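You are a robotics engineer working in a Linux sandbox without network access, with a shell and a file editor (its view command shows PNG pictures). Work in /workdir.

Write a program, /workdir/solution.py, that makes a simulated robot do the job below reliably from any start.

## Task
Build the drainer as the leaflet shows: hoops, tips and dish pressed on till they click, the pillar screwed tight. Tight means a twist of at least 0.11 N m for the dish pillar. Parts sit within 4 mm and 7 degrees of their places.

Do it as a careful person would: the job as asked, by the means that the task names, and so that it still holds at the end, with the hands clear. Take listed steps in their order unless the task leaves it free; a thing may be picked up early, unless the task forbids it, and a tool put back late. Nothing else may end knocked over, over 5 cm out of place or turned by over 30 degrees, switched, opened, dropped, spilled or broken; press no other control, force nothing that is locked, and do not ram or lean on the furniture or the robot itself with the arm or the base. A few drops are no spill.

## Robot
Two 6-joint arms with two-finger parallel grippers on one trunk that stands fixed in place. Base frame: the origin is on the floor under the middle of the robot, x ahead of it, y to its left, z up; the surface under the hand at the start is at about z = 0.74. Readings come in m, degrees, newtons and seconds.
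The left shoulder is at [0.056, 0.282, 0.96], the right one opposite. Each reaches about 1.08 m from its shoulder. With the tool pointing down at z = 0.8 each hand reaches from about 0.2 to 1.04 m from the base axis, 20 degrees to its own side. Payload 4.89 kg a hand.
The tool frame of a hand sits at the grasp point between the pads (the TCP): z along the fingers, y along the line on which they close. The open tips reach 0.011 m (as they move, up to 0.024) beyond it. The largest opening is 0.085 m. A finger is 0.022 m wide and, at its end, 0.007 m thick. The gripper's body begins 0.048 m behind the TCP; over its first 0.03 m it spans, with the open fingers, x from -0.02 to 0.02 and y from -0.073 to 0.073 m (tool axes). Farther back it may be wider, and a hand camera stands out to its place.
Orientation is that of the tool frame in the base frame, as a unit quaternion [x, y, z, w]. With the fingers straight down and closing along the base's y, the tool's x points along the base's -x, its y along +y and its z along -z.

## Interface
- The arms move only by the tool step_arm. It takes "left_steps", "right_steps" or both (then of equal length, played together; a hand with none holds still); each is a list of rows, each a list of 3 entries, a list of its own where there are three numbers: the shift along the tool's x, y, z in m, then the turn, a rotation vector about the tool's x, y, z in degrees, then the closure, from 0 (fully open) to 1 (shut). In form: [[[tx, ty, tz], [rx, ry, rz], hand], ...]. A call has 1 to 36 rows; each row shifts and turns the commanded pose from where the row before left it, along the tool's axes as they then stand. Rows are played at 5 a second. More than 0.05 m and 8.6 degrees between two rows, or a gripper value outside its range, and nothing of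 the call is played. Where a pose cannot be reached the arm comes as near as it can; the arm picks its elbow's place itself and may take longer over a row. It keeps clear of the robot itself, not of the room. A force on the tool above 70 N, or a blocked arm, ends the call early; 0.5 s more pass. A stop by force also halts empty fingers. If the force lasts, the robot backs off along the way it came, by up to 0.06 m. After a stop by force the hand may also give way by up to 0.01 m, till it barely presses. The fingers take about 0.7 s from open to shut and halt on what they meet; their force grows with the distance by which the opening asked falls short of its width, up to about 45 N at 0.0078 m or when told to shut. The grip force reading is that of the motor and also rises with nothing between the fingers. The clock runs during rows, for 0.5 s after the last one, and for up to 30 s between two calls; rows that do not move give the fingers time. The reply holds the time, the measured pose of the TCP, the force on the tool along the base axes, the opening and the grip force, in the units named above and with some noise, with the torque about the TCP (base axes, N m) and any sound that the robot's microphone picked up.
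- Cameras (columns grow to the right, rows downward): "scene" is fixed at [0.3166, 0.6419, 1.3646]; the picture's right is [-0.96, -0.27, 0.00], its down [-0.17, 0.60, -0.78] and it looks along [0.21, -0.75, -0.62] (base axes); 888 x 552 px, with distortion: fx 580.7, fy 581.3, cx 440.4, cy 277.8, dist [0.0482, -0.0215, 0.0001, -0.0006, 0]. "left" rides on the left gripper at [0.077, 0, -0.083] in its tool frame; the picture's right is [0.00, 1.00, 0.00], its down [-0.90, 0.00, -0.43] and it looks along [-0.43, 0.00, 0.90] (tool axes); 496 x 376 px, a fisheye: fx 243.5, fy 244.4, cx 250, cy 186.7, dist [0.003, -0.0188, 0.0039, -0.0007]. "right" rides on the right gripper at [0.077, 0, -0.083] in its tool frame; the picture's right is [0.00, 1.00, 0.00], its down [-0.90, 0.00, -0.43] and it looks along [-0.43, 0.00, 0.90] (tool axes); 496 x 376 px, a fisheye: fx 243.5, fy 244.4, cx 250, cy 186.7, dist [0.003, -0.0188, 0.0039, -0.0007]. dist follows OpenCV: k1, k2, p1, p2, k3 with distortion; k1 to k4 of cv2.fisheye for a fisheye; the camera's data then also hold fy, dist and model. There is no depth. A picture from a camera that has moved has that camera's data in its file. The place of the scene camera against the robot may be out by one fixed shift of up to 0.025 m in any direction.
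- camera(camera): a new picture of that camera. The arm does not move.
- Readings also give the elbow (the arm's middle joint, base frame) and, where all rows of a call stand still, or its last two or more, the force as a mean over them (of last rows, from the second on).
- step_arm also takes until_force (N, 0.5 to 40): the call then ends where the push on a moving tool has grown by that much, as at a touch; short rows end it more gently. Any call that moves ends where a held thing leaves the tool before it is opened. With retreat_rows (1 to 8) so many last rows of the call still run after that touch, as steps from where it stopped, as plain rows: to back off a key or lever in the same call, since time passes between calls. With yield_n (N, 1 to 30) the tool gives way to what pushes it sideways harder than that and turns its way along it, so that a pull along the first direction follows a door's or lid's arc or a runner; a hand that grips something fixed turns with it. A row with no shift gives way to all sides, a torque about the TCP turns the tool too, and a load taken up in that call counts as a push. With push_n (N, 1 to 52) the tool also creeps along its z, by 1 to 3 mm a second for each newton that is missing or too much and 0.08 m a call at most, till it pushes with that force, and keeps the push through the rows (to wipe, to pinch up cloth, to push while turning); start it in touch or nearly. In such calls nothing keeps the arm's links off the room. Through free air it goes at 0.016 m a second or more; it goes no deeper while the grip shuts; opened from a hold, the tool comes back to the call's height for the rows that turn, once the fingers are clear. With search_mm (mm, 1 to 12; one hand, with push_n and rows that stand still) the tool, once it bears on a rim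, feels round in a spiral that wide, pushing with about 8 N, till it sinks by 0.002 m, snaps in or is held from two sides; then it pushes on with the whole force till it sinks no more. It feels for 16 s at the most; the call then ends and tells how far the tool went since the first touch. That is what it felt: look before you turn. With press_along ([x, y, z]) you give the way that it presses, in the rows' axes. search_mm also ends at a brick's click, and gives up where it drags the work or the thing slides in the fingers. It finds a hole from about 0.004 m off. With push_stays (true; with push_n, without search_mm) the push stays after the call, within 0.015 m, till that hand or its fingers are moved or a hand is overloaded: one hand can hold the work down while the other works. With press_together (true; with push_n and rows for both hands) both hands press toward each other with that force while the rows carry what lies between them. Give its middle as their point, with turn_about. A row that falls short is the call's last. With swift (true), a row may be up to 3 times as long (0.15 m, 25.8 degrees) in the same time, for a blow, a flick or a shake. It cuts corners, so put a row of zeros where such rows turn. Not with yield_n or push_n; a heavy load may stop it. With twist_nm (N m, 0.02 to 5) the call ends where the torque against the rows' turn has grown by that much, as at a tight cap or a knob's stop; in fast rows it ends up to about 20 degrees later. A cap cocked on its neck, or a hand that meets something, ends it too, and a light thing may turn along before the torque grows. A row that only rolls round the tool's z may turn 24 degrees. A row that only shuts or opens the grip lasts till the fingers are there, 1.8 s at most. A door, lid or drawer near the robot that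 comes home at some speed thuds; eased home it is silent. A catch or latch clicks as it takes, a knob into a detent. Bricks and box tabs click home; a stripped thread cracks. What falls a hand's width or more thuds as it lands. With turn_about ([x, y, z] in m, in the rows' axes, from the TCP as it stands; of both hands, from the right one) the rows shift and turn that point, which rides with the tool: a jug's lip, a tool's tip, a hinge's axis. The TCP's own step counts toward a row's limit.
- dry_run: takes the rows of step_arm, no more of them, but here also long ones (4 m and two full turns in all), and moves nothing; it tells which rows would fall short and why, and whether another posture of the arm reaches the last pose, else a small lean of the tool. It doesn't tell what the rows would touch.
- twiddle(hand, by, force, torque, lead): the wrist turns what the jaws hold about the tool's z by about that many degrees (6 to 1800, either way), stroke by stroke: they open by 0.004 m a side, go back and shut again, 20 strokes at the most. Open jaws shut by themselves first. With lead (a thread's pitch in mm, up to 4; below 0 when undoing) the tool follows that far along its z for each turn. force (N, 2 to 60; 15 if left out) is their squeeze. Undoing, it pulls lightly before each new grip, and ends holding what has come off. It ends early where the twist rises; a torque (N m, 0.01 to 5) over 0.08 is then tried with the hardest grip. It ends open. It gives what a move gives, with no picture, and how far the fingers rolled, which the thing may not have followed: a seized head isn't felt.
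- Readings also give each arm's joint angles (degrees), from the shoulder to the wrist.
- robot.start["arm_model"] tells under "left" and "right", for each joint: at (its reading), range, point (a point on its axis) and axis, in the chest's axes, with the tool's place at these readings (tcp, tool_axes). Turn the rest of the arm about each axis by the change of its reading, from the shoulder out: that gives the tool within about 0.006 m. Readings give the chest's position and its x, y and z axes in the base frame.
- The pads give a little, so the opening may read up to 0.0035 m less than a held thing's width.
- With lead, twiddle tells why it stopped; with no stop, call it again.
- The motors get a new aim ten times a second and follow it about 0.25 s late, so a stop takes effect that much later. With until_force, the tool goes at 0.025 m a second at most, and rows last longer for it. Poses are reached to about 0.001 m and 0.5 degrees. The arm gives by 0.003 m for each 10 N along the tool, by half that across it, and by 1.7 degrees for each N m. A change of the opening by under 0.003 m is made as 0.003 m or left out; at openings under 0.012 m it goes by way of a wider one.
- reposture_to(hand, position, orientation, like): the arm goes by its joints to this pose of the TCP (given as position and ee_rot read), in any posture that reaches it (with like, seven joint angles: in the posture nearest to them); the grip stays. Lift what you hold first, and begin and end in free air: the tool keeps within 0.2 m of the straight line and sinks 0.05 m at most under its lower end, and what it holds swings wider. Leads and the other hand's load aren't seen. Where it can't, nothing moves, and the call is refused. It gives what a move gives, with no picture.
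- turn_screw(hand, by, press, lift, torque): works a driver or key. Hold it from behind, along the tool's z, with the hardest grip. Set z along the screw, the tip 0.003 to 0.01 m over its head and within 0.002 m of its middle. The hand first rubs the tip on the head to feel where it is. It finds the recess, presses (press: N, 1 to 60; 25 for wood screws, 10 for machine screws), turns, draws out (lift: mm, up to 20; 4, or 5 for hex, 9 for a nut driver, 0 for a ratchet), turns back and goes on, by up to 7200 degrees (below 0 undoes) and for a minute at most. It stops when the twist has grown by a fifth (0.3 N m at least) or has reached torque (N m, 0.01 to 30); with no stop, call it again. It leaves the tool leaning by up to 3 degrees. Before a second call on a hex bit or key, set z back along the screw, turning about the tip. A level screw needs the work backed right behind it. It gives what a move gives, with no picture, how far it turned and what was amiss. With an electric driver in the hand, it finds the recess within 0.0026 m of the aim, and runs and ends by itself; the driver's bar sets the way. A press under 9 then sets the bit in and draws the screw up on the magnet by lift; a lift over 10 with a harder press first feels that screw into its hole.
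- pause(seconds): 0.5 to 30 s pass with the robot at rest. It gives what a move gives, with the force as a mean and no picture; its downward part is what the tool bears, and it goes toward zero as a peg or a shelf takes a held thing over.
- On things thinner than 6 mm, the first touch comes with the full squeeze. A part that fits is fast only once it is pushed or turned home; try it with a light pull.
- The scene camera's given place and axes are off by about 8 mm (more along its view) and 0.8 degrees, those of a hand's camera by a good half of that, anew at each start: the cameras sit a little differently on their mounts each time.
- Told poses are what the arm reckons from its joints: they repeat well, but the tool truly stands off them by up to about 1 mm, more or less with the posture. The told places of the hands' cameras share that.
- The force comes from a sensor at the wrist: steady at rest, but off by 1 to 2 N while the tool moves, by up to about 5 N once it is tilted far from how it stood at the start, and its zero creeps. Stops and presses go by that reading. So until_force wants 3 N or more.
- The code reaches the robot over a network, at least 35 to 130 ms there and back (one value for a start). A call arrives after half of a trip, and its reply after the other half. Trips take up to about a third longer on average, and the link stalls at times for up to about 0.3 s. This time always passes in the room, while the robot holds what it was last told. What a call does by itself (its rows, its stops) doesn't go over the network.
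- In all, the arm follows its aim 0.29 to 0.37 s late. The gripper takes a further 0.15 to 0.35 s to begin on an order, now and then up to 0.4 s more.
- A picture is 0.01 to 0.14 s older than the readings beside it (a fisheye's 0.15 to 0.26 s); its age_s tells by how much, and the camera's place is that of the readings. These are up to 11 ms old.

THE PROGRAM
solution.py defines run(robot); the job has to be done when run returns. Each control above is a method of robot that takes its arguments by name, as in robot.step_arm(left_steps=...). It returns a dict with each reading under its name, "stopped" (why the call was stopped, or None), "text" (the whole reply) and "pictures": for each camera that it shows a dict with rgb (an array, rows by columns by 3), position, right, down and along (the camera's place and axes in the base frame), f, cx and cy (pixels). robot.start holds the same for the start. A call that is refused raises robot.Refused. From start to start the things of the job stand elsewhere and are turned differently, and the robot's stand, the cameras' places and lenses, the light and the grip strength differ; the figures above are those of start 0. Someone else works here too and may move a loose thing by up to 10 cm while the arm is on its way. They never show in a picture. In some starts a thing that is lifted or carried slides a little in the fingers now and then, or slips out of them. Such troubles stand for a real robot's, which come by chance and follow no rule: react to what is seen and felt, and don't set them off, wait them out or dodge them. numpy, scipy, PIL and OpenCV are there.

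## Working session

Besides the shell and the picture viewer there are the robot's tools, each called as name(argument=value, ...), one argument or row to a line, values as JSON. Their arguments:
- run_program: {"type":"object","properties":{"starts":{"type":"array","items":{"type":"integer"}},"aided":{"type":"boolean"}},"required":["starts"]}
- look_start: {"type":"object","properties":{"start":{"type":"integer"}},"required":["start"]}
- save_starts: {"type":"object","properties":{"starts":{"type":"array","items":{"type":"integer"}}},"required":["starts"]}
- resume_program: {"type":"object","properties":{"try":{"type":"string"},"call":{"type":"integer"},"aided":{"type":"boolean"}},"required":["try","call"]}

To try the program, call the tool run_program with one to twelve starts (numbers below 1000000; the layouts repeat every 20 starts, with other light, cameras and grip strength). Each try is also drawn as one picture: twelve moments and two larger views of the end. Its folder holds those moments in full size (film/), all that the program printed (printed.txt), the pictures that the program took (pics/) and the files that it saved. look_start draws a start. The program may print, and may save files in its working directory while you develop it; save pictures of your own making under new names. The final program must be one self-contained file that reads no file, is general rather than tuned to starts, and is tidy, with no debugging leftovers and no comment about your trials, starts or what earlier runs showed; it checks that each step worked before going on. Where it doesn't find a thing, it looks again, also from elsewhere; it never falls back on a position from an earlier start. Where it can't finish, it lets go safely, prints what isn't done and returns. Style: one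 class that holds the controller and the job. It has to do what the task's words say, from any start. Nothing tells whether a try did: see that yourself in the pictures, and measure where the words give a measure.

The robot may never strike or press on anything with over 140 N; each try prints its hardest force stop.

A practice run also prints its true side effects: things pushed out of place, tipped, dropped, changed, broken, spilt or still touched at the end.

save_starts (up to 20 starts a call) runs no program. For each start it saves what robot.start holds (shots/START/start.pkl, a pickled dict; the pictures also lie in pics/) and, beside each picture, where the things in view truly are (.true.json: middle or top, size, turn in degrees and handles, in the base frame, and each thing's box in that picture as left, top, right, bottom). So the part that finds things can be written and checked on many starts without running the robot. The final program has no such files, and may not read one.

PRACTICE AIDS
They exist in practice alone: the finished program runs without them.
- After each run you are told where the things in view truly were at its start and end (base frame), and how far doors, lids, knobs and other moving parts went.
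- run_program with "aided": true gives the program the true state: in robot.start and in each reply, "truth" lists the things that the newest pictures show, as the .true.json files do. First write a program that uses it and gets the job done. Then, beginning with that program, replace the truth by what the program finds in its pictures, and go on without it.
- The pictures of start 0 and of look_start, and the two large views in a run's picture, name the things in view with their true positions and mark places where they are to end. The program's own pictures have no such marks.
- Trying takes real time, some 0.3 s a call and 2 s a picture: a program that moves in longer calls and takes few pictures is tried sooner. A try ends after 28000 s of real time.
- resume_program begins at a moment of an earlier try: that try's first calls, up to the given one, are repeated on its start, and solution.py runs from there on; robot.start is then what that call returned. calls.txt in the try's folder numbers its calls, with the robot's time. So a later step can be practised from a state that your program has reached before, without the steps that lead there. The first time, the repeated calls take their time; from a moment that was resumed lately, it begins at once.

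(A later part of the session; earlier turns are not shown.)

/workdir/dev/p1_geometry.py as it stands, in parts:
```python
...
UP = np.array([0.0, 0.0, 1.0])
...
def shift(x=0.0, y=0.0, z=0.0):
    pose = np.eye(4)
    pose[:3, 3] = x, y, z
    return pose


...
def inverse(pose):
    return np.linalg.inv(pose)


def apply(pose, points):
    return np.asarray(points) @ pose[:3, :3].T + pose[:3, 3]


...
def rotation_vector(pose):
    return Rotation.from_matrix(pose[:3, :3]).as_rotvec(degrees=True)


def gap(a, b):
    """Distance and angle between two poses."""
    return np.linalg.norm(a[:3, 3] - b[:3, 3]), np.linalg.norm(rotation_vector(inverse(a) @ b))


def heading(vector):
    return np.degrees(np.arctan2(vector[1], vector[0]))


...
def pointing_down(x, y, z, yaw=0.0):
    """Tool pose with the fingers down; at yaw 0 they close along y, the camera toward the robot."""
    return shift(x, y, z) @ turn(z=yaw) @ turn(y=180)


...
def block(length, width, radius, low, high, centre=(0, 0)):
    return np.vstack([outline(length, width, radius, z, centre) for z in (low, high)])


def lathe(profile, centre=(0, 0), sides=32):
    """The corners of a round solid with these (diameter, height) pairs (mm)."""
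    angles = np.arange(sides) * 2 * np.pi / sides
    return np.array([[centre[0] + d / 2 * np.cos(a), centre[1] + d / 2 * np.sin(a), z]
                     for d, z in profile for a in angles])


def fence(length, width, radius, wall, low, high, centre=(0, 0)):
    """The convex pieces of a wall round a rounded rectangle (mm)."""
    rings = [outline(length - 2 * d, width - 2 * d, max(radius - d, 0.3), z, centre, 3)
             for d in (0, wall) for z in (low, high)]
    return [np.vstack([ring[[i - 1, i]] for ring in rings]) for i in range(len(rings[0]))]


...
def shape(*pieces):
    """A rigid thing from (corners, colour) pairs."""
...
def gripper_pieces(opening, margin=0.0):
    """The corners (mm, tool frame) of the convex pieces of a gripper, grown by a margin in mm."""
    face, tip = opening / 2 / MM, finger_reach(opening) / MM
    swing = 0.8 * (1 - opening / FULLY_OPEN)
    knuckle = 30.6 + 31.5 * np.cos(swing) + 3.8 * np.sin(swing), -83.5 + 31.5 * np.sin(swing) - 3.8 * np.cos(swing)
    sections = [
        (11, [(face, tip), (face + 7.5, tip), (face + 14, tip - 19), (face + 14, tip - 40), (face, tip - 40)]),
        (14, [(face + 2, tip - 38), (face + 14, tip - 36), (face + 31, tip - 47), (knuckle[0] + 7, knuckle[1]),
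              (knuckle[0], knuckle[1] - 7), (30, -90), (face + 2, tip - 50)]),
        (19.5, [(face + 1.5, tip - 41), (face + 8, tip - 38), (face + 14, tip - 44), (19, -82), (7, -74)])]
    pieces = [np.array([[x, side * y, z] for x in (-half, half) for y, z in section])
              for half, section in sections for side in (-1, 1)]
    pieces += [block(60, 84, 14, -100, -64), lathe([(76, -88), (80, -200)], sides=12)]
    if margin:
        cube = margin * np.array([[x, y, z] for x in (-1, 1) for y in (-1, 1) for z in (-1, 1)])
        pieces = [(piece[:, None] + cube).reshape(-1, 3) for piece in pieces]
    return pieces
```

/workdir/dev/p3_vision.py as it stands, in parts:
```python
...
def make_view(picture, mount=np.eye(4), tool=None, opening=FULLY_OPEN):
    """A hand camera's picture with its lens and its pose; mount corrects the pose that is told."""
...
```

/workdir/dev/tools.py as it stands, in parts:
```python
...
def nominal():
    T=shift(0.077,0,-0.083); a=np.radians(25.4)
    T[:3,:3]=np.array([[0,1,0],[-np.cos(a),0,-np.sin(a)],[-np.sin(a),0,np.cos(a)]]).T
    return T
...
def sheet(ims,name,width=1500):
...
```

View /workdir/v/b.png

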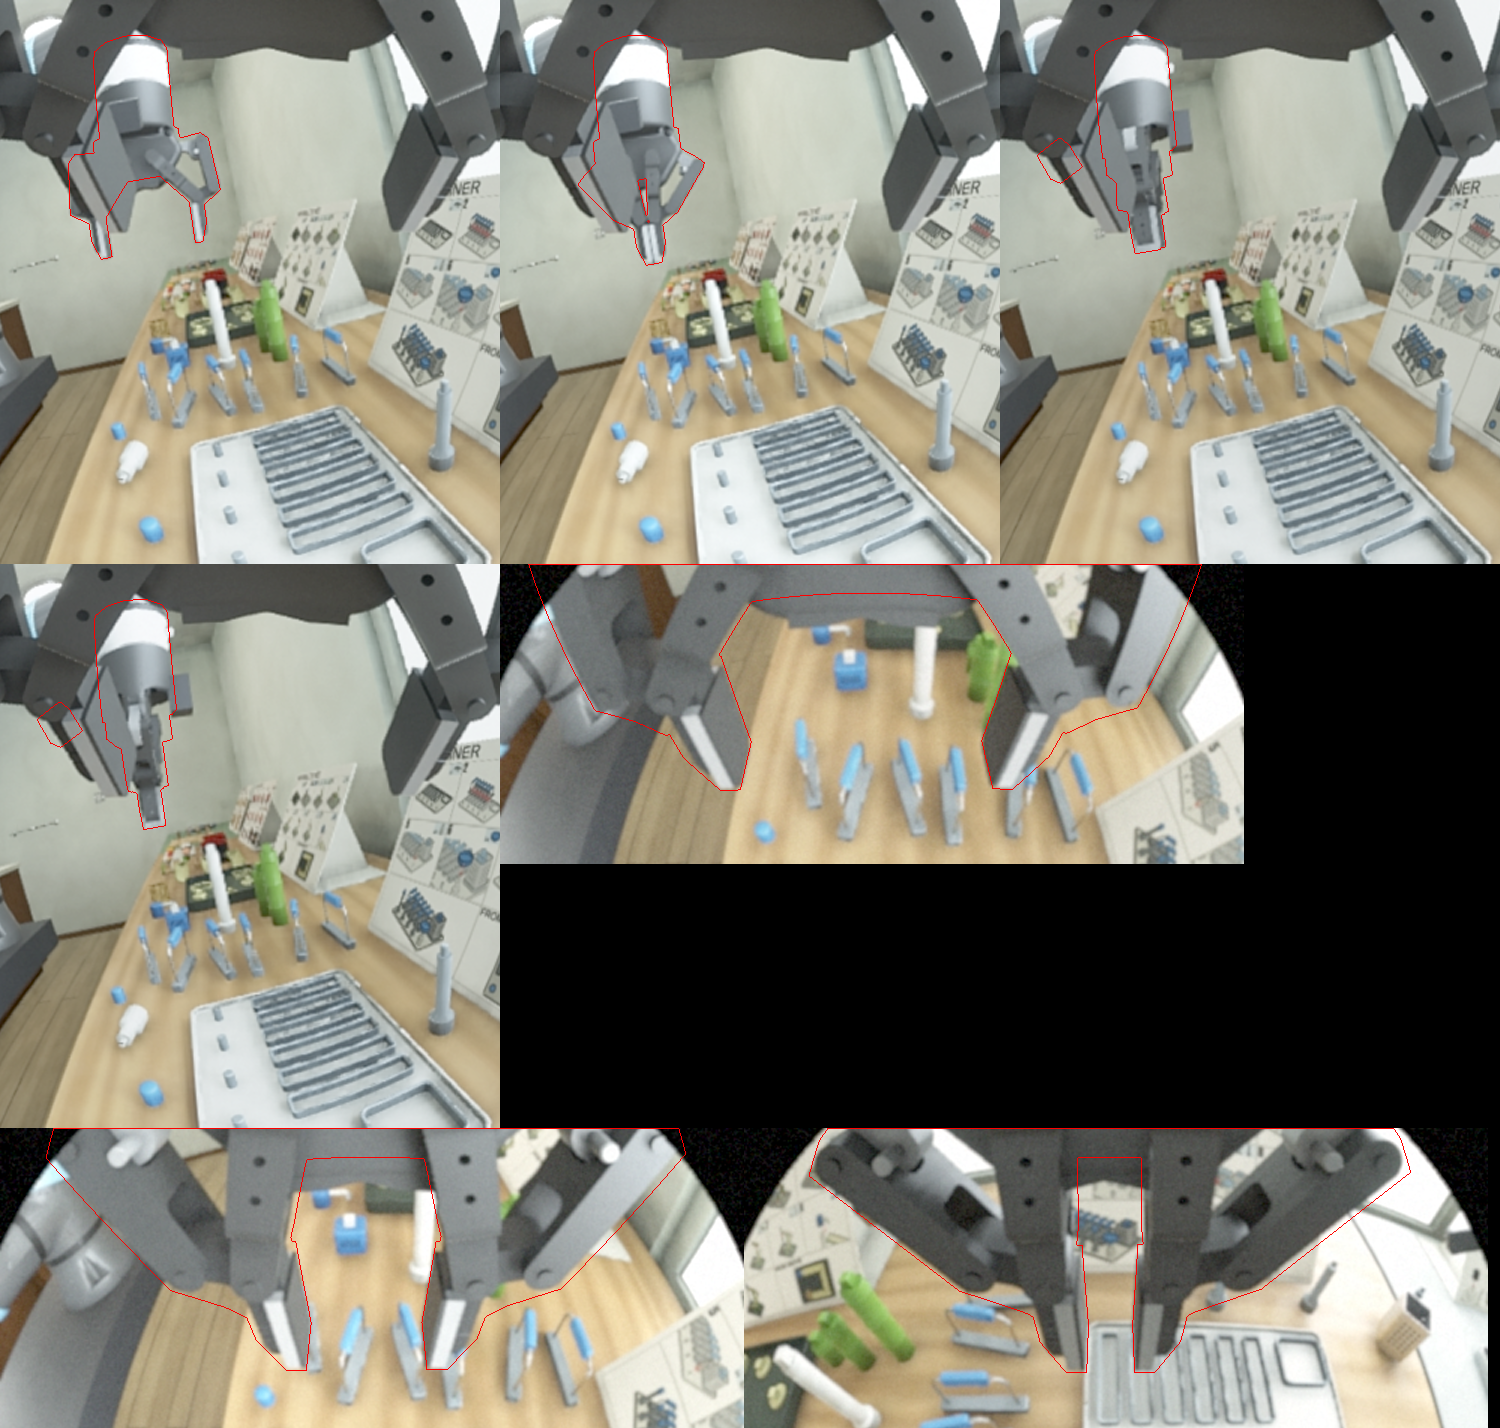

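```bash
cd /workdir; df -h . | tail -1; python3 - <<'EOF'
s=open('dev/p1_geometry.py').read()
s=s.replace("(face + 31, tip - 47), (knuckle[0] + 7","(face + 30, tip - 44), (knuckle[0] + 7")
s=s.replace("pieces += [block(60, 84, 14, -100, -64), lathe([(76, -88), (80, -200)], sides=12)]",
"pieces += [block(62, 84, 14, -100, -59), lathe([(78, -85), (84, -200)], sides=12),\n               block(26, 34, 2, -118, -72, (-47, 0))]")
s=s.replace('''def fence(''','''def rod(start, end, diameter):
    start, way = np.array(start, float), np.subtract(end, start)
    swing = Rotation.align_vectors([way], [UP])[0]
    return start + swing.apply(lathe([(diameter, 0), (diameter, np.linalg.norm(way))], sides=8))


def fence(''')
open('dev/p1_geometry.py','w').write(s)
EOF
cat > dev/rec.py <<'EOF'


import pickle as _pickle, time as _time, builtins as _b, traceback as _tb
_run = run
class _Rec:
    def __init__(s, r):
        s.r = r; s.start = r.start; s.Refused = r.Refused; s.log = []; s.n = 0
    def __getattr__(s, name):
        def f(**kw):
            try:
                out = getattr(s.r, name)(**kw)
            except s.r.Refused as e:
                s.log.append((name, kw, e.args)); _b.print('      REFUSED', name, e); raise
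            s.n += 1
            keep = {k: v for k, v in out.items() if k != 'pictures'}
            keep['pictures'] = {c: {k: (v if k != 'rgb' else cv2.imencode('.png', v)[1]) for k, v in p.items()} for c, p in out.get('pictures', {}).items()}
            s.log.append((name, kw, keep))
            ex = [l for l in out['text'].split('\n') if not l.startswith(('left', 'right', 'chest', 'time_s', 'taken'))]
            if ex or out['stopped'] or any(k not in ('left_steps', 'right_steps', 'camera') for k in kw):
                h = kw.get('hand') or ('left' if 'left_steps' in kw else 'right')
                _b.print('      #%d' % s.n, name, {k: v for k, v in kw.items() if 'steps' not in k}, out.get('time_s'), out.get(h + '_position'), 'F', out.get(h + '_force'), 'T', out.get(h + '_wrist_torque'), 'w', out.get(h + '_gripper_width'), ex)
            return out
        return f
def run(robot):
    r = _Rec(robot); t = _time.time(); c = _time.process_time()
    try:
        _run(r)
    except Exception:
        _b.print(_tb.format_exc())
    _pickle.dump((robot.start, r.log), open('log.pkl', 'wb'))
    _b.print('real %.0f s, cpu %.0f s, calls %d' % (_time.time() - t, _time.process_time() - c, r.n))
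EOF
cat > dev/e3.py <<'EOF'
class C:
    def __init__(s, robot): s.robot=robot; s.reading=robot.start
    def tool(s,h):
        T=shift(*s.reading[h+'_position']); T[:3,:3]=Rotation.from_quat(s.reading[h+'_ee_rot']).as_matrix(); return T
    def rows(s,h,xyzy):
        T=s.tool(h); y0=heading(-T[:3,0]); p0=T[:3,3].copy(); p1=np.array(xyzy[:3])
        n=int(max(np.linalg.norm(p1-p0)/.045,abs(xyzy[3]-y0)/8))+1; out=[]
        for i in range(1,n+1):
            N=pointing_down(*(p0+(p1-p0)*i/n),y0+(xyzy[3]-y0)*i/n); D=inverse(T)@N; T=N
            out.append([D[:3,3].tolist(),rotation_vector(D).tolist(),0])
        return out+[[[0,0,0],[0,0,0],0]]
    def go(s,h,p,pic=True):
        s.reading=s.robot.step_arm(**{h+'_steps':s.rows(h,p)})
        d=gap(s.tool(h),pointing_down(*p))
        if d[0]>.003 or d[1]>1: print('short',h,p,d)
        if pic: s.robot.camera(camera=h)
def run(robot):
    c=C(robot)
    c.go('left',(.40,.58,1.05,0),False)
    for h,s in (('right',-1),('left',1)):
        for x,y,yaw in ((.45,.40,0),(.66,.44,0),(.72,.30,90),(.72,.10,-90),(.45,.12,0)):
            c.go(h,(x,s*y,1.02,-s*yaw))
        for yaw in (-110,-55,0,55,110):
            c.go(h,(.61,-.03,.90,-s*yaw))
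        c.go(h,(.55,s*.1,1.05,0),False)
        c.go(h,(.40,s*.58,1.05,0),False)
EOF
cat dev/p1_geometry.py dev/e3.py dev/rec.py > solution.py
```

```text
/dev/vda        252G  1.6G   80G   2% /
```

run_program(
  starts=[1,3,4,7,8,10,13,18],
)

```text
start 1: the program ran to its end; ended at 75 s after 45 calls; force stops 0; side effects: none; picture: runs/004_start1/film.png
truly, at the start (base frame, m): cup peg middle [0.781, -0.028, 0.787], turned -78.0 degrees; cup peg middle [0.499, -0.127, 0.787], turned 144.0 degrees; cup peg middle [0.625, -0.202, 0.787], turned -177.0 degrees; cup peg middle [0.499, -0.052, 0.787], turned 98.0 degrees; chopstick cup middle [0.652, -0.316, 0.78], turned 32.0 degrees; cup divider middle [0.828, -0.235, 0.787], turned -2.0 degrees; plate hoop middle [0.474, 0.305, 0.776], turned -158.0 degrees; plate hoop middle [0.538, 0.263, 0.776], turned -172.0 degrees; plate hoop middle [0.588, 0.277, 0.776], turned 171.0 degrees; plate hoop middle [0.628, 0.294, 0.776], turned -180.0 degrees; plate hoop middle [0.688, 0.254, 0.776], turned 155.0 degrees; plate hoop middle [0.756, 0.267, 0.776], turned -171.0 degrees; peg tip middle [0.684, 0.352, 0.751], turned -109.0 degrees; peg tip middle [0.498, 0.03, 0.751], turned -88.0 degrees; peg tip middle [0.412, -0.104, 0.751], turned 129.0 degrees; peg tip middle [0.472, 0.217, 0.751], turned 103.0 degrees
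truly, at the end (base frame, m): cup peg middle [0.781, -0.028, 0.787], turned -78.0 degrees; cup peg middle [0.499, -0.127, 0.787], turned 144.0 degrees; cup peg middle [0.625, -0.202, 0.787], turned -177.0 degrees; cup peg middle [0.499, -0.052, 0.787], turned 98.0 degrees; chopstick cup middle [0.652, -0.316, 0.78], turned 32.0 degrees; cup divider middle [0.828, -0.235, 0.787], turned -2.0 degrees; plate hoop middle [0.474, 0.305, 0.776], turned -158.0 degrees; plate hoop middle [0.538, 0.263, 0.776], turned -172.0 degrees; plate hoop middle [0.588, 0.277, 0.776], turned 171.0 degrees; plate hoop middle [0.628, 0.294, 0.776], turned -180.0 degrees; plate hoop middle [0.688, 0.254, 0.776], turned 155.0 degrees; plate hoop middle [0.756, 0.267, 0.776], turned -171.0 degrees; peg tip middle [0.684, 0.352, 0.751], turned -109.0 degrees; peg tip middle [0.498, 0.03, 0.751], turned -88.0 degrees; peg tip middle [0.412, -0.104, 0.751], turned 129.0 degrees; peg tip middle [0.472, 0.217, 0.751], turned 103.0 degrees
real 213 s, cpu 0 s, calls 45

start 3: the program ran to its end; ended at 76 s after 45 calls; force stops 0; side effects: none; picture: runs/004_start3/film.png
truly, at the start (base frame, m): cup peg middle [0.778, 0.129, 0.787], turned -159.0 degrees; cup peg middle [0.466, -0.288, 0.787], turned 71.0 degrees; cup peg middle [0.653, -0.259, 0.787], turned -118.0 degrees; cup peg middle [0.786, -0.06, 0.787], turned 25.0 degrees; chopstick cup middle [0.738, -0.227, 0.78], turned 36.0 degrees; cup divider middle [0.584, -0.201, 0.787], turned 62.0 degrees; plate hoop middle [0.486, 0.339, 0.776], turned -170.0 degrees; plate hoop middle [0.501, 0.212, 0.776], turned -178.0 degrees; plate hoop middle [0.583, 0.265, 0.776], turned -165.0 degrees; plate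 hoop middle [0.641, 0.295, 0.776], turned -175.0 degrees; plate hoop middle [0.681, 0.293, 0.776], turned 176.0 degrees; plate hoop middle [0.794, 0.247, 0.776], turned -177.0 degrees; peg tip middle [0.49, 0.136, 0.751], turned -90.0 degrees; peg tip middle [0.559, 0.356, 0.751], turned -60.0 degrees; peg tip middle [0.475, -0.218, 0.751], turned -100.0 degrees; peg tip middle [0.666, -0.17, 0.751], turned 100.0 degrees
truly, at the end (base frame, m): cup peg middle [0.778, 0.129, 0.787], turned -159.0 degrees; cup peg middle [0.466, -0.288, 0.787], turned 71.0 degrees; cup peg middle [0.653, -0.259, 0.787], turned -118.0 degrees; cup peg middle [0.786, -0.06, 0.787], turned 25.0 degrees; chopstick cup middle [0.738, -0.227, 0.78], turned 36.0 degrees; cup divider middle [0.584, -0.201, 0.787], turned 62.0 degrees; plate hoop middle [0.486, 0.339, 0.776], turned -170.0 degrees; plate hoop middle [0.501, 0.212, 0.776], turned -178.0 degrees; plate hoop middle [0.583, 0.265, 0.776], turned -165.0 degrees; plate hoop middle [0.641, 0.295, 0.776], turned -175.0 degrees; plate hoop middle [0.681, 0.293, 0.776], turned 176.0 degrees; plate hoop middle [0.794, 0.247, 0.776], turned -177.0 degrees; peg tip middle [0.49, 0.136, 0.751], turned -90.0 degrees; peg tip middle [0.559, 0.356, 0.751], turned -60.0 degrees; peg tip middle [0.475, -0.218, 0.751], turned -100.0 degrees; peg tip middle [0.666, -0.17, 0.751], turned 100.0 degrees
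real 217 s, cpu 0 s, calls 45

start 4: the program ran to its end; ended at 78 s after 45 calls; force stops 0; side effects: none; picture: runs/004_start4/film.png
truly, at the start (base frame, m): cup peg middle [0.745, -0.357, 0.787], turned 77.0 degrees; cup peg middle [0.686, -0.326, 0.787], turned -5.0 degrees; cup peg middle [0.743, -0.257, 0.787], turned 7.0 degrees; cup peg middle [0.538, -0.365, 0.787], turned -52.0 degrees; chopstick cup middle [0.577, -0.281, 0.78], turned -57.0 degrees; cup divider middle [0.473, -0.372, 0.787], turned -116.0 degrees; plate hoop middle [0.463, 0.173, 0.776], turned -171.0 degrees; plate hoop middle [0.509, 0.126, 0.776], turned -179.0 degrees; plate hoop middle [0.592, 0.204, 0.776], turned -171.0 degrees; plate hoop middle [0.642, 0.189, 0.776], turned -176.0 degrees; plate hoop middle [0.688, 0.185, 0.776], turned -180.0 degrees; plate hoop middle [0.766, 0.223, 0.776], turned -158.0 degrees; peg tip middle [0.641, 0.106, 0.751], turned -121.0 degrees; peg tip middle [0.429, -0.132, 0.751], turned 48.0 degrees; peg tip middle [0.441, -0.07, 0.751], turned -81.0 degrees; peg tip middle [0.481, -0.304, 0.751], turned -134.0 degrees
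truly, at the end (base frame, m): cup peg middle [0.745, -0.357, 0.787], turned 77.0 degrees; cup peg middle [0.686, -0.326, 0.787], turned -5.0 degrees; cup peg middle [0.743, -0.257, 0.787], turned 7.0 degrees; cup peg middle [0.538, -0.365, 0.787], turned -52.0 degrees; chopstick cup middle [0.577, -0.281, 0.78], turned -57.0 degrees; cup divider middle [0.473, -0.372, 0.787], turned -116.0 degrees; plate hoop middle [0.463, 0.173, 0.776], turned -171.0 degrees; plate hoop middle [0.509, 0.126, 0.776], turned -179.0 degrees; plate hoop middle [0.592, 0.204, 0.776], turned -171.0 degrees; plate hoop middle [0.642, 0.189, 0.776], turned -176.0 degrees; plate hoop middle [0.688, 0.185, 0.776], turned -180.0 degrees; plate hoop middle [0.766, 0.223, 0.776], turned -158.0 degrees; peg tip middle [0.641, 0.106, 0.751], turned -121.0 degrees; peg tip middle [0.429, -0.132, 0.751], turned 48.0 degrees; peg tip middle [0.441, -0.07, 0.751], turned -81.0 degrees; peg tip middle [0.481, -0.304, 0.751], turned -134.0 degrees
short right (0.4, -0.58, 1.05, 0) (np.float64(0.0045519226706964185), np.float64(0.5842995316732692))
real 213 s, cpu 0 s, calls 45

start 7: the program ran to its end; ended at 80 s after 45 calls; force stops 0; side effects: none; picture: runs/004_start7/film.png
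truly, at the start (base frame, m): cup peg middle [0.38, -0.215, 0.787], turned -106.0 degrees; cup peg middle [0.566, -0.393, 0.787], turned -117.0 degrees; cup peg middle [0.73, -0.2, 0.787], turned 5.0 degrees; cup peg middle [0.656, -0.443, 0.787], turned -104.0 degrees; chopstick cup middle [0.894, -0.345, 0.78], turned -151.0 degrees; cup divider middle [0.665, -0.358, 0.787], turned 45.0 degrees; plate hoop middle [0.44, 0.026, 0.776], turned 175.0 degrees; plate hoop middle [0.494, 0.132, 0.776], turned 180.0 degrees; plate hoop middle [0.536, 0.1, 0.776], turned -174.0 degrees; plate hoop middle [0.601, 0.12, 0.776], turned 178.0 degrees; plate hoop middle [0.638, 0.135, 0.776], turned -180.0 degrees; plate hoop middle [0.744, 0.148, 0.776], turned 178.0 degrees; peg tip middle [0.742, 0.043, 0.751], turned -133.0 degrees; peg tip middle [0.497, 0.27, 0.751], turned -104.0 degrees; peg tip middle [0.365, 0.111, 0.751], turned 21.0 degrees; peg tip middle [0.461, -0.454, 0.751], turned -129.0 degrees
truly, at the end (base frame, m): cup peg middle [0.38, -0.215, 0.787], turned -106.0 degrees; cup peg middle [0.566, -0.393, 0.787], turned -117.0 degrees; cup peg middle [0.73, -0.2, 0.787], turned 5.0 degrees; cup peg middle [0.656, -0.443, 0.787], turned -104.0 degrees; chopstick cup middle [0.894, -0.345, 0.78], turned -151.0 degrees; cup divider middle [0.665, -0.358, 0.787], turned 45.0 degrees; plate hoop middle [0.44, 0.026, 0.776], turned 175.0 degrees; plate hoop middle [0.494, 0.132, 0.776], turned 180.0 degrees; plate hoop middle [0.536, 0.1, 0.776], turned -174.0 degrees; plate hoop middle [0.601, 0.12, 0.776], turned 178.0 degrees; plate hoop middle [0.638, 0.135, 0.776], turned -180.0 degrees; plate hoop middle [0.744, 0.148, 0.776], turned 178.0 degrees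; peg tip middle [0.742, 0.043, 0.751], turned -133.0 degrees; peg tip middle [0.497, 0.27, 0.751], turned -104.0 degrees; peg tip middle [0.365, 0.111, 0.751], turned 21.0 degrees; peg tip middle [0.461, -0.454, 0.751], turned -129.0 degrees
real 227 s, cpu 0 s, calls 45

start 8: the program ran to its end; ended at 74 s after 45 calls; force stops 0; side effects: none; picture: runs/004_start8/film.png
truly, at the start (base frame, m): cup peg middle [0.734, -0.167, 0.787], turned 58.0 degrees; cup peg middle [0.758, -0.263, 0.787], turned 38.0 degrees; cup peg middle [0.579, -0.182, 0.787], turned 157.0 degrees; cup peg middle [0.744, 0.031, 0.787], turned -139.0 degrees; chopstick cup middle [0.652, -0.241, 0.78], turned -131.0 degrees; cup divider middle [0.411, 0.004, 0.787], turned 155.0 degrees; plate hoop middle [0.442, 0.195, 0.776], turned 179.0 degrees; plate hoop middle [0.481, 0.332, 0.776], turned 168.0 degrees; plate hoop middle [0.54, 0.248, 0.776], turned 172.0 degrees; plate hoop middle [0.596, 0.263, 0.776], turned 174.0 degrees; plate hoop middle [0.641, 0.32, 0.776], turned -178.0 degrees; plate hoop middle [0.739, 0.231, 0.776], turned 158.0 degrees; peg tip middle [0.428, 0.089, 0.751], turned -151.0 degrees; peg tip middle [0.401, 0.4, 0.751], turned 97.0 degrees; peg tip middle [0.398, -0.161, 0.751], turned -163.0 degrees; peg tip middle [0.436, -0.117, 0.751], turned -22.0 degrees
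truly, at the end (base frame, m): cup peg middle [0.734, -0.167, 0.787], turned 58.0 degrees; cup peg middle [0.758, -0.263, 0.787], turned 38.0 degrees; cup peg middle [0.579, -0.182, 0.787], turned 157.0 degrees; cup peg middle [0.744, 0.031, 0.787], turned -139.0 degrees; chopstick cup middle [0.652, -0.241, 0.78], turned -131.0 degrees; cup divider middle [0.411, 0.004, 0.787], turned 155.0 degrees; plate hoop middle [0.442, 0.195, 0.776], turned 179.0 degrees; plate hoop middle [0.481, 0.332, 0.776], turned 168.0 degrees; plate hoop middle [0.54, 0.248, 0.776], turned 172.0 degrees; plate hoop middle [0.596, 0.263, 0.776], turned 174.0 degrees; plate hoop middle [0.641, 0.32, 0.776], turned -178.0 degrees; plate hoop middle [0.739, 0.231, 0.776], turned 158.0 degrees; peg tip middle [0.428, 0.089, 0.751], turned -151.0 degrees; peg tip middle [0.401, 0.4, 0.751], turned 97.0 degrees; peg tip middle [0.398, -0.161, 0.751], turned -163.0 degrees; peg tip middle [0.436, -0.117, 0.751], turned -22.0 degrees
real 206 s, cpu 0 s, calls 45

start 10: the program ran to its end; ended at 79 s after 45 calls; force stops 0; side effects: none; picture: runs/004_start10/film.png
truly, at the start (base frame, m): cup peg middle [0.479, -0.322, 0.787], turned 13.0 degrees; cup peg middle [0.681, -0.291, 0.787], turned 11.0 degrees; cup peg middle [0.833, 0.08, 0.787], turned 36.0 degrees; cup peg middle [0.509, -0.261, 0.787], turned -14.0 degrees; chopstick cup middle [0.754, -0.273, 0.78], turned 107.0 degrees; cup divider middle [0.639, -0.223, 0.787], turned 46.0 degrees; plate hoop middle [0.495, 0.128, 0.776], turned 150.0 degrees; plate hoop middle [0.574, 0.212, 0.776], turned 177.0 degrees; plate hoop middle [0.635, 0.283, 0.776], turned 160.0 degrees; plate hoop middle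 [0.696, 0.235, 0.776], turned -179.0 degrees; plate hoop middle [0.747, 0.227, 0.776], turned -177.0 degrees; plate hoop middle [0.794, 0.202, 0.776], turned 169.0 degrees; peg tip middle [0.514, 0.339, 0.751], turned -20.0 degrees; peg tip middle [0.477, -0.04, 0.751], turned -154.0 degrees; peg tip middle [0.558, 0.126, 0.751], turned -59.0 degrees; peg tip middle [0.547, -0.041, 0.751], turned -5.0 degrees
truly, at the end (base frame, m): cup peg middle [0.479, -0.322, 0.787], turned 13.0 degrees; cup peg middle [0.681, -0.291, 0.787], turned 11.0 degrees; cup peg middle [0.833, 0.08, 0.787], turned 36.0 degrees; cup peg middle [0.509, -0.261, 0.787], turned -14.0 degrees; chopstick cup middle [0.754, -0.273, 0.78], turned 107.0 degrees; cup divider middle [0.639, -0.223, 0.787], turned 46.0 degrees; plate hoop middle [0.495, 0.128, 0.776], turned 150.0 degrees; plate hoop middle [0.574, 0.212, 0.776], turned 177.0 degrees; plate hoop middle [0.635, 0.283, 0.776], turned 160.0 degrees; plate hoop middle [0.696, 0.235, 0.776], turned -179.0 degrees; plate hoop middle [0.747, 0.227, 0.776], turned -177.0 degrees; plate hoop middle [0.794, 0.202, 0.776], turned 169.0 degrees; peg tip middle [0.514, 0.339, 0.751], turned -20.0 degrees; peg tip middle [0.477, -0.04, 0.751], turned -154.0 degrees; peg tip middle [0.558, 0.126, 0.751], turned -59.0 degrees; peg tip middle [0.547, -0.041, 0.751], turned -5.0 degrees
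real 223 s, cpu 0 s, calls 45

start 13: the program ran to its end; ended at 77 s after 45 calls; force stops 0; side effects: none; picture: runs/004_start13/film.png
truly, at the start (base frame, m): cup peg middle [0.744, 0.11, 0.787], turned 67.0 degrees; cup peg middle [0.591, -0.224, 0.787], turned 171.0 degrees; cup peg middle [0.682, -0.119, 0.787], turned 111.0 degrees; cup peg middle [0.418, -0.181, 0.787], turned 178.0 degrees; chopstick cup middle [0.569, -0.152, 0.78], turned -87.0 degrees; cup divider middle [0.474, -0.21, 0.787], turned 88.0 degrees; plate hoop middle [0.454, 0.215, 0.776], turned 177.0 degrees; plate hoop middle [0.422, 0.359, 0.776], turned 170.0 degrees; plate hoop middle [0.482, 0.34, 0.776], turned -175.0 degrees; plate hoop middle [0.573, 0.38, 0.776], turned 147.0 degrees; plate hoop middle [0.634, 0.33, 0.776], turned 180.0 degrees; plate hoop middle [0.676, 0.365, 0.776], turned 171.0 degrees; peg tip middle [0.526, 0.265, 0.751], turned 1.0 degrees; peg tip middle [0.393, 0.143, 0.751], turned -82.0 degrees; peg tip middle [0.366, 0.327, 0.751], turned 58.0 degrees; peg tip middle [0.393, -0.001, 0.751], turned -18.0 degrees
truly, at the end (base frame, m): cup peg middle [0.744, 0.11, 0.787], turned 67.0 degrees; cup peg middle [0.591, -0.224, 0.787], turned 171.0 degrees; cup peg middle [0.682, -0.119, 0.787], turned 111.0 degrees; cup peg middle [0.418, -0.181, 0.787], turned 178.0 degrees; chopstick cup middle [0.569, -0.152, 0.78], turned -87.0 degrees; cup divider middle [0.474, -0.21, 0.787], turned 88.0 degrees; plate hoop middle [0.454, 0.215, 0.776], turned 177.0 degrees; plate hoop middle [0.422, 0.359, 0.776], turned 170.0 degrees; plate hoop middle [0.482, 0.34, 0.776], turned -175.0 degrees; plate hoop middle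 [0.573, 0.38, 0.776], turned 147.0 degrees; plate hoop middle [0.634, 0.33, 0.776], turned 180.0 degrees; plate hoop middle [0.676, 0.365, 0.776], turned 171.0 degrees; peg tip middle [0.526, 0.265, 0.751], turned 1.0 degrees; peg tip middle [0.393, 0.143, 0.751], turned -82.0 degrees; peg tip middle [0.366, 0.327, 0.751], turned 58.0 degrees; peg tip middle [0.393, -0.001, 0.751], turned -18.0 degrees
real 211 s, cpu 0 s, calls 45

start 18: the program ran to its end; ended at 75 s after 45 calls; force stops 0; side effects: none; picture: runs/004_start18/film.png
truly, at the start (base frame, m): cup peg middle [0.738, -0.113, 0.787], turned -105.0 degrees; cup peg middle [0.65, -0.194, 0.787], turned 105.0 degrees; cup peg middle [0.389, -0.281, 0.787], turned 98.0 degrees; cup peg middle [0.788, -0.291, 0.787], turned 48.0 degrees; chopstick cup middle [0.547, -0.221, 0.78], turned -134.0 degrees; cup divider middle [0.71, -0.214, 0.787], turned -79.0 degrees; plate hoop middle [0.391, 0.283, 0.776], turned -167.0 degrees; plate hoop middle [0.481, 0.319, 0.776], turned -162.0 degrees; plate hoop middle [0.543, 0.284, 0.776], turned 174.0 degrees; plate hoop middle [0.583, 0.302, 0.776], turned 177.0 degrees; plate hoop middle [0.65, 0.273, 0.776], turned 179.0 degrees; plate hoop middle [0.719, 0.32, 0.776], turned 161.0 degrees; peg tip middle [0.492, 0.231, 0.751], turned 79.0 degrees; peg tip middle [0.383, 0.186, 0.751], turned 93.0 degrees; peg tip middle [0.441, 0.167, 0.751], turned -96.0 degrees; peg tip middle [0.372, -0.005, 0.751], turned -63.0 degrees
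truly, at the end (base frame, m): cup peg middle [0.738, -0.113, 0.787], turned -105.0 degrees; cup peg middle [0.65, -0.194, 0.787], turned 105.0 degrees; cup peg middle [0.389, -0.281, 0.787], turned 98.0 degrees; cup peg middle [0.788, -0.291, 0.787], turned 48.0 degrees; chopstick cup middle [0.547, -0.221, 0.78], turned -134.0 degrees; cup divider middle [0.71, -0.214, 0.787], turned -79.0 degrees; plate hoop middle [0.391, 0.283, 0.776], turned -167.0 degrees; plate hoop middle [0.481, 0.319, 0.776], turned -162.0 degrees; plate hoop middle [0.543, 0.284, 0.776], turned 174.0 degrees; plate hoop middle [0.583, 0.302, 0.776], turned 177.0 degrees; plate hoop middle [0.65, 0.273, 0.776], turned 179.0 degrees; plate hoop middle [0.719, 0.32, 0.776], turned 161.0 degrees; peg tip middle [0.492, 0.231, 0.751], turned 79.0 degrees; peg tip middle [0.383, 0.186, 0.751], turned 93.0 degrees; peg tip middle [0.441, 0.167, 0.751], turned -96.0 degrees; peg tip middle [0.372, -0.005, 0.751], turned -63.0 degrees
real 210 s, cpu 0 s, calls 45
```

```bash
cd /workdir; ls -la --time-style=full-iso runs/004_start*/log.pkl | awk '{print $5,$7,$9}'; cat > dev/p2_kit.py <<'EOF'


# ---------------------------------------------------------------- the kit (mm; origins at the foot, z up)

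TRAY_FLOOR = 8.0
SLOTS = [(28.1, 121.9 - 33 * i) for i in range(6)]
PINS = [(-66.0, 117.8 - 56 * i) for i in range(4)]
CUP_SEAT = (49.2, -104.3)
STUD = (-60.3, -112.2)

TRAY = shape(
    (block(194, 291, 11, 3.5, TRAY_FLOOR), FLOOR),
    *[(piece, FLOOR) for piece in fence(197.5, 295, 13, 3, 3.5, 13)],
    *[(piece, GREY) for at in SLOTS for piece in fence(107, 23, 4, 3.2, TRAY_FLOOR, 13, at)],
    *[(piece, GREY) for piece in fence(62.5, 62.5, 9, 2.2, TRAY_FLOOR, 18, CUP_SEAT)],
    *[(lathe([(9.3, TRAY_FLOOR), (9.3, 23.2), (7.3, 24.2)], at, 24), GREY) for at in PINS],
    (lathe([(7, TRAY_FLOOR), (7, 19.4), (5, 20.4)], STUD, 16), STEEL))

WIRE_PATH = [(42, 0, 11), (42, 0, 54), (39, 0, 62), (32, 0, 66), (23, 0, 66)]
SHAPES = {
    "hoop": shape(
        (block(100, 16, 1.5, 0, 11.5), GREY), (block(47, 9.6, 1.5, 58.5, 72), BLUE),
        *[(rod(np.multiply(a, (side, 1, 1)), np.multiply(b, (side, 1, 1)), 4), WIRE)
          for side in (-1, 1) for a, b in zip(WIRE_PATH, WIRE_PATH[1:])]),
    "cup": shape((block(55.4, 55.4, 6, 0, 79.3), STEEL), (block(49, 49, 4, 79, 79.4), DARK)),
    "divider": shape(
        (block(47.6, 47.6, 4, 0, 4), BLUE), (block(47.6, 3, 0.3, 4, 73.5), BLUE), (block(3, 47.6, 0.3, 4, 73.5), BLUE),
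        (lathe([(6, 73.5), (6, 79.7)], sides=12), BLUE), (lathe([(15.6, 79.7), (15.6, 92.5), (13.6, 93.5)]), BLUE)),
    "pillar": shape(
        (lathe([(29.4, 0), (29.4, 28.6), (18.9, 35)]), WHITE), (lathe([(18.9, 35), (18.9, 54.8)]), WHITE),
        (lathe([(8.6, 54.8), (8.6, 63.7), (7, 64.5)]), WHITE)),
    "dish": shape(
        (lathe([(27.6, 0), (27.6, 10)]), BLUE), (lathe([(27.6, 10), (56.8, 14.4), (56.8, 27.4), (55.4, 28.1)]), BLUE)),
    "peg": shape(
        (lathe([(25.4, 0), (25.4, 17.5), (14.6, 22.6)]), GREY), (lathe([(14.6, 22.6), (14, 84.5)]), GREY),
        (lathe([(8.4, 84.5), (8.4, 93.7), (7, 94.4)]), GREY)),
    "tip": shape((lathe([(18.8, 0), (18.8, 17), (16.4, 19.6), (10, 20.6)]), BLUE)),
}
EOF
cat >> dev/tools.py <<'EOF'
def load_log(d):
    start,log=pickle.load(open(d+'/log.pkl','rb'))
    for n,k,r in log:
        if isinstance(r,dict):
            for p in r['pictures'].values(): p['rgb']=cv2.imdecode(p['rgb'],1)
    return start,log
def truth(i):
    d={}
    for c in ['scene','left','right']:
        for t in json.load(open(f'/workdir/shots/{i%20}/pics/000_{c}.true.json'))['things']: d[(t['name'],tuple(t['centre']))]=t
    nm={'cup peg':'peg','chopstick cup':'cup','cup divider':'divider','plate hoop':'hoop','peg tip':'tip'}
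    return [(nm[k[0]],np.array(k[1][:2]),t['yaw']+90) for k,t in d.items()]
def survey_views(i):
    start,log=load_log(f'/workdir/runs/004_start{i}'); V=[]
    for n,k,r in log:
        if n=='camera':
            p=r['pictures'][k['camera']]; v=make_view(p); v.tool=v.told@inverse(nominal()); v.rgb=p['rgb']; v.cam=v.hand=k['camera']; V.append(v)
    return V
EOF
python3 - <<'EOF'
exec(open('/workdir/dev/tools.py').read())
ims=[]
for i in (7,13):
    V=survey_views(i)
    ims+=[cv2.resize(V[k].rgb[::-1,::-1],None,fx=.75,fy=.75,interpolation=cv2.INTER_AREA) for k in (0,1,2,3,5,10,11,12,13,19)]
sheet(ims,'/workdir/v/a.png',1870)
EOF
```

```text
8809283 00:03:37.949958305 runs/004_start1/log.pkl
8932576 00:04:46.509961197 runs/004_start10/log.pkl
8995899 00:04:35.765960743 runs/004_start13/log.pkl
8915875 00:03:36.673958251 runs/004_start18/log.pkl
8475931 00:03:42.901958514 runs/004_start3/log.pkl
8850766 00:04:36.917960792 runs/004_start4/log.pkl
8561219 00:03:51.333958869 runs/004_start7/log.pkl
8759929 00:04:29.925960497 runs/004_start8/log.pkl
```

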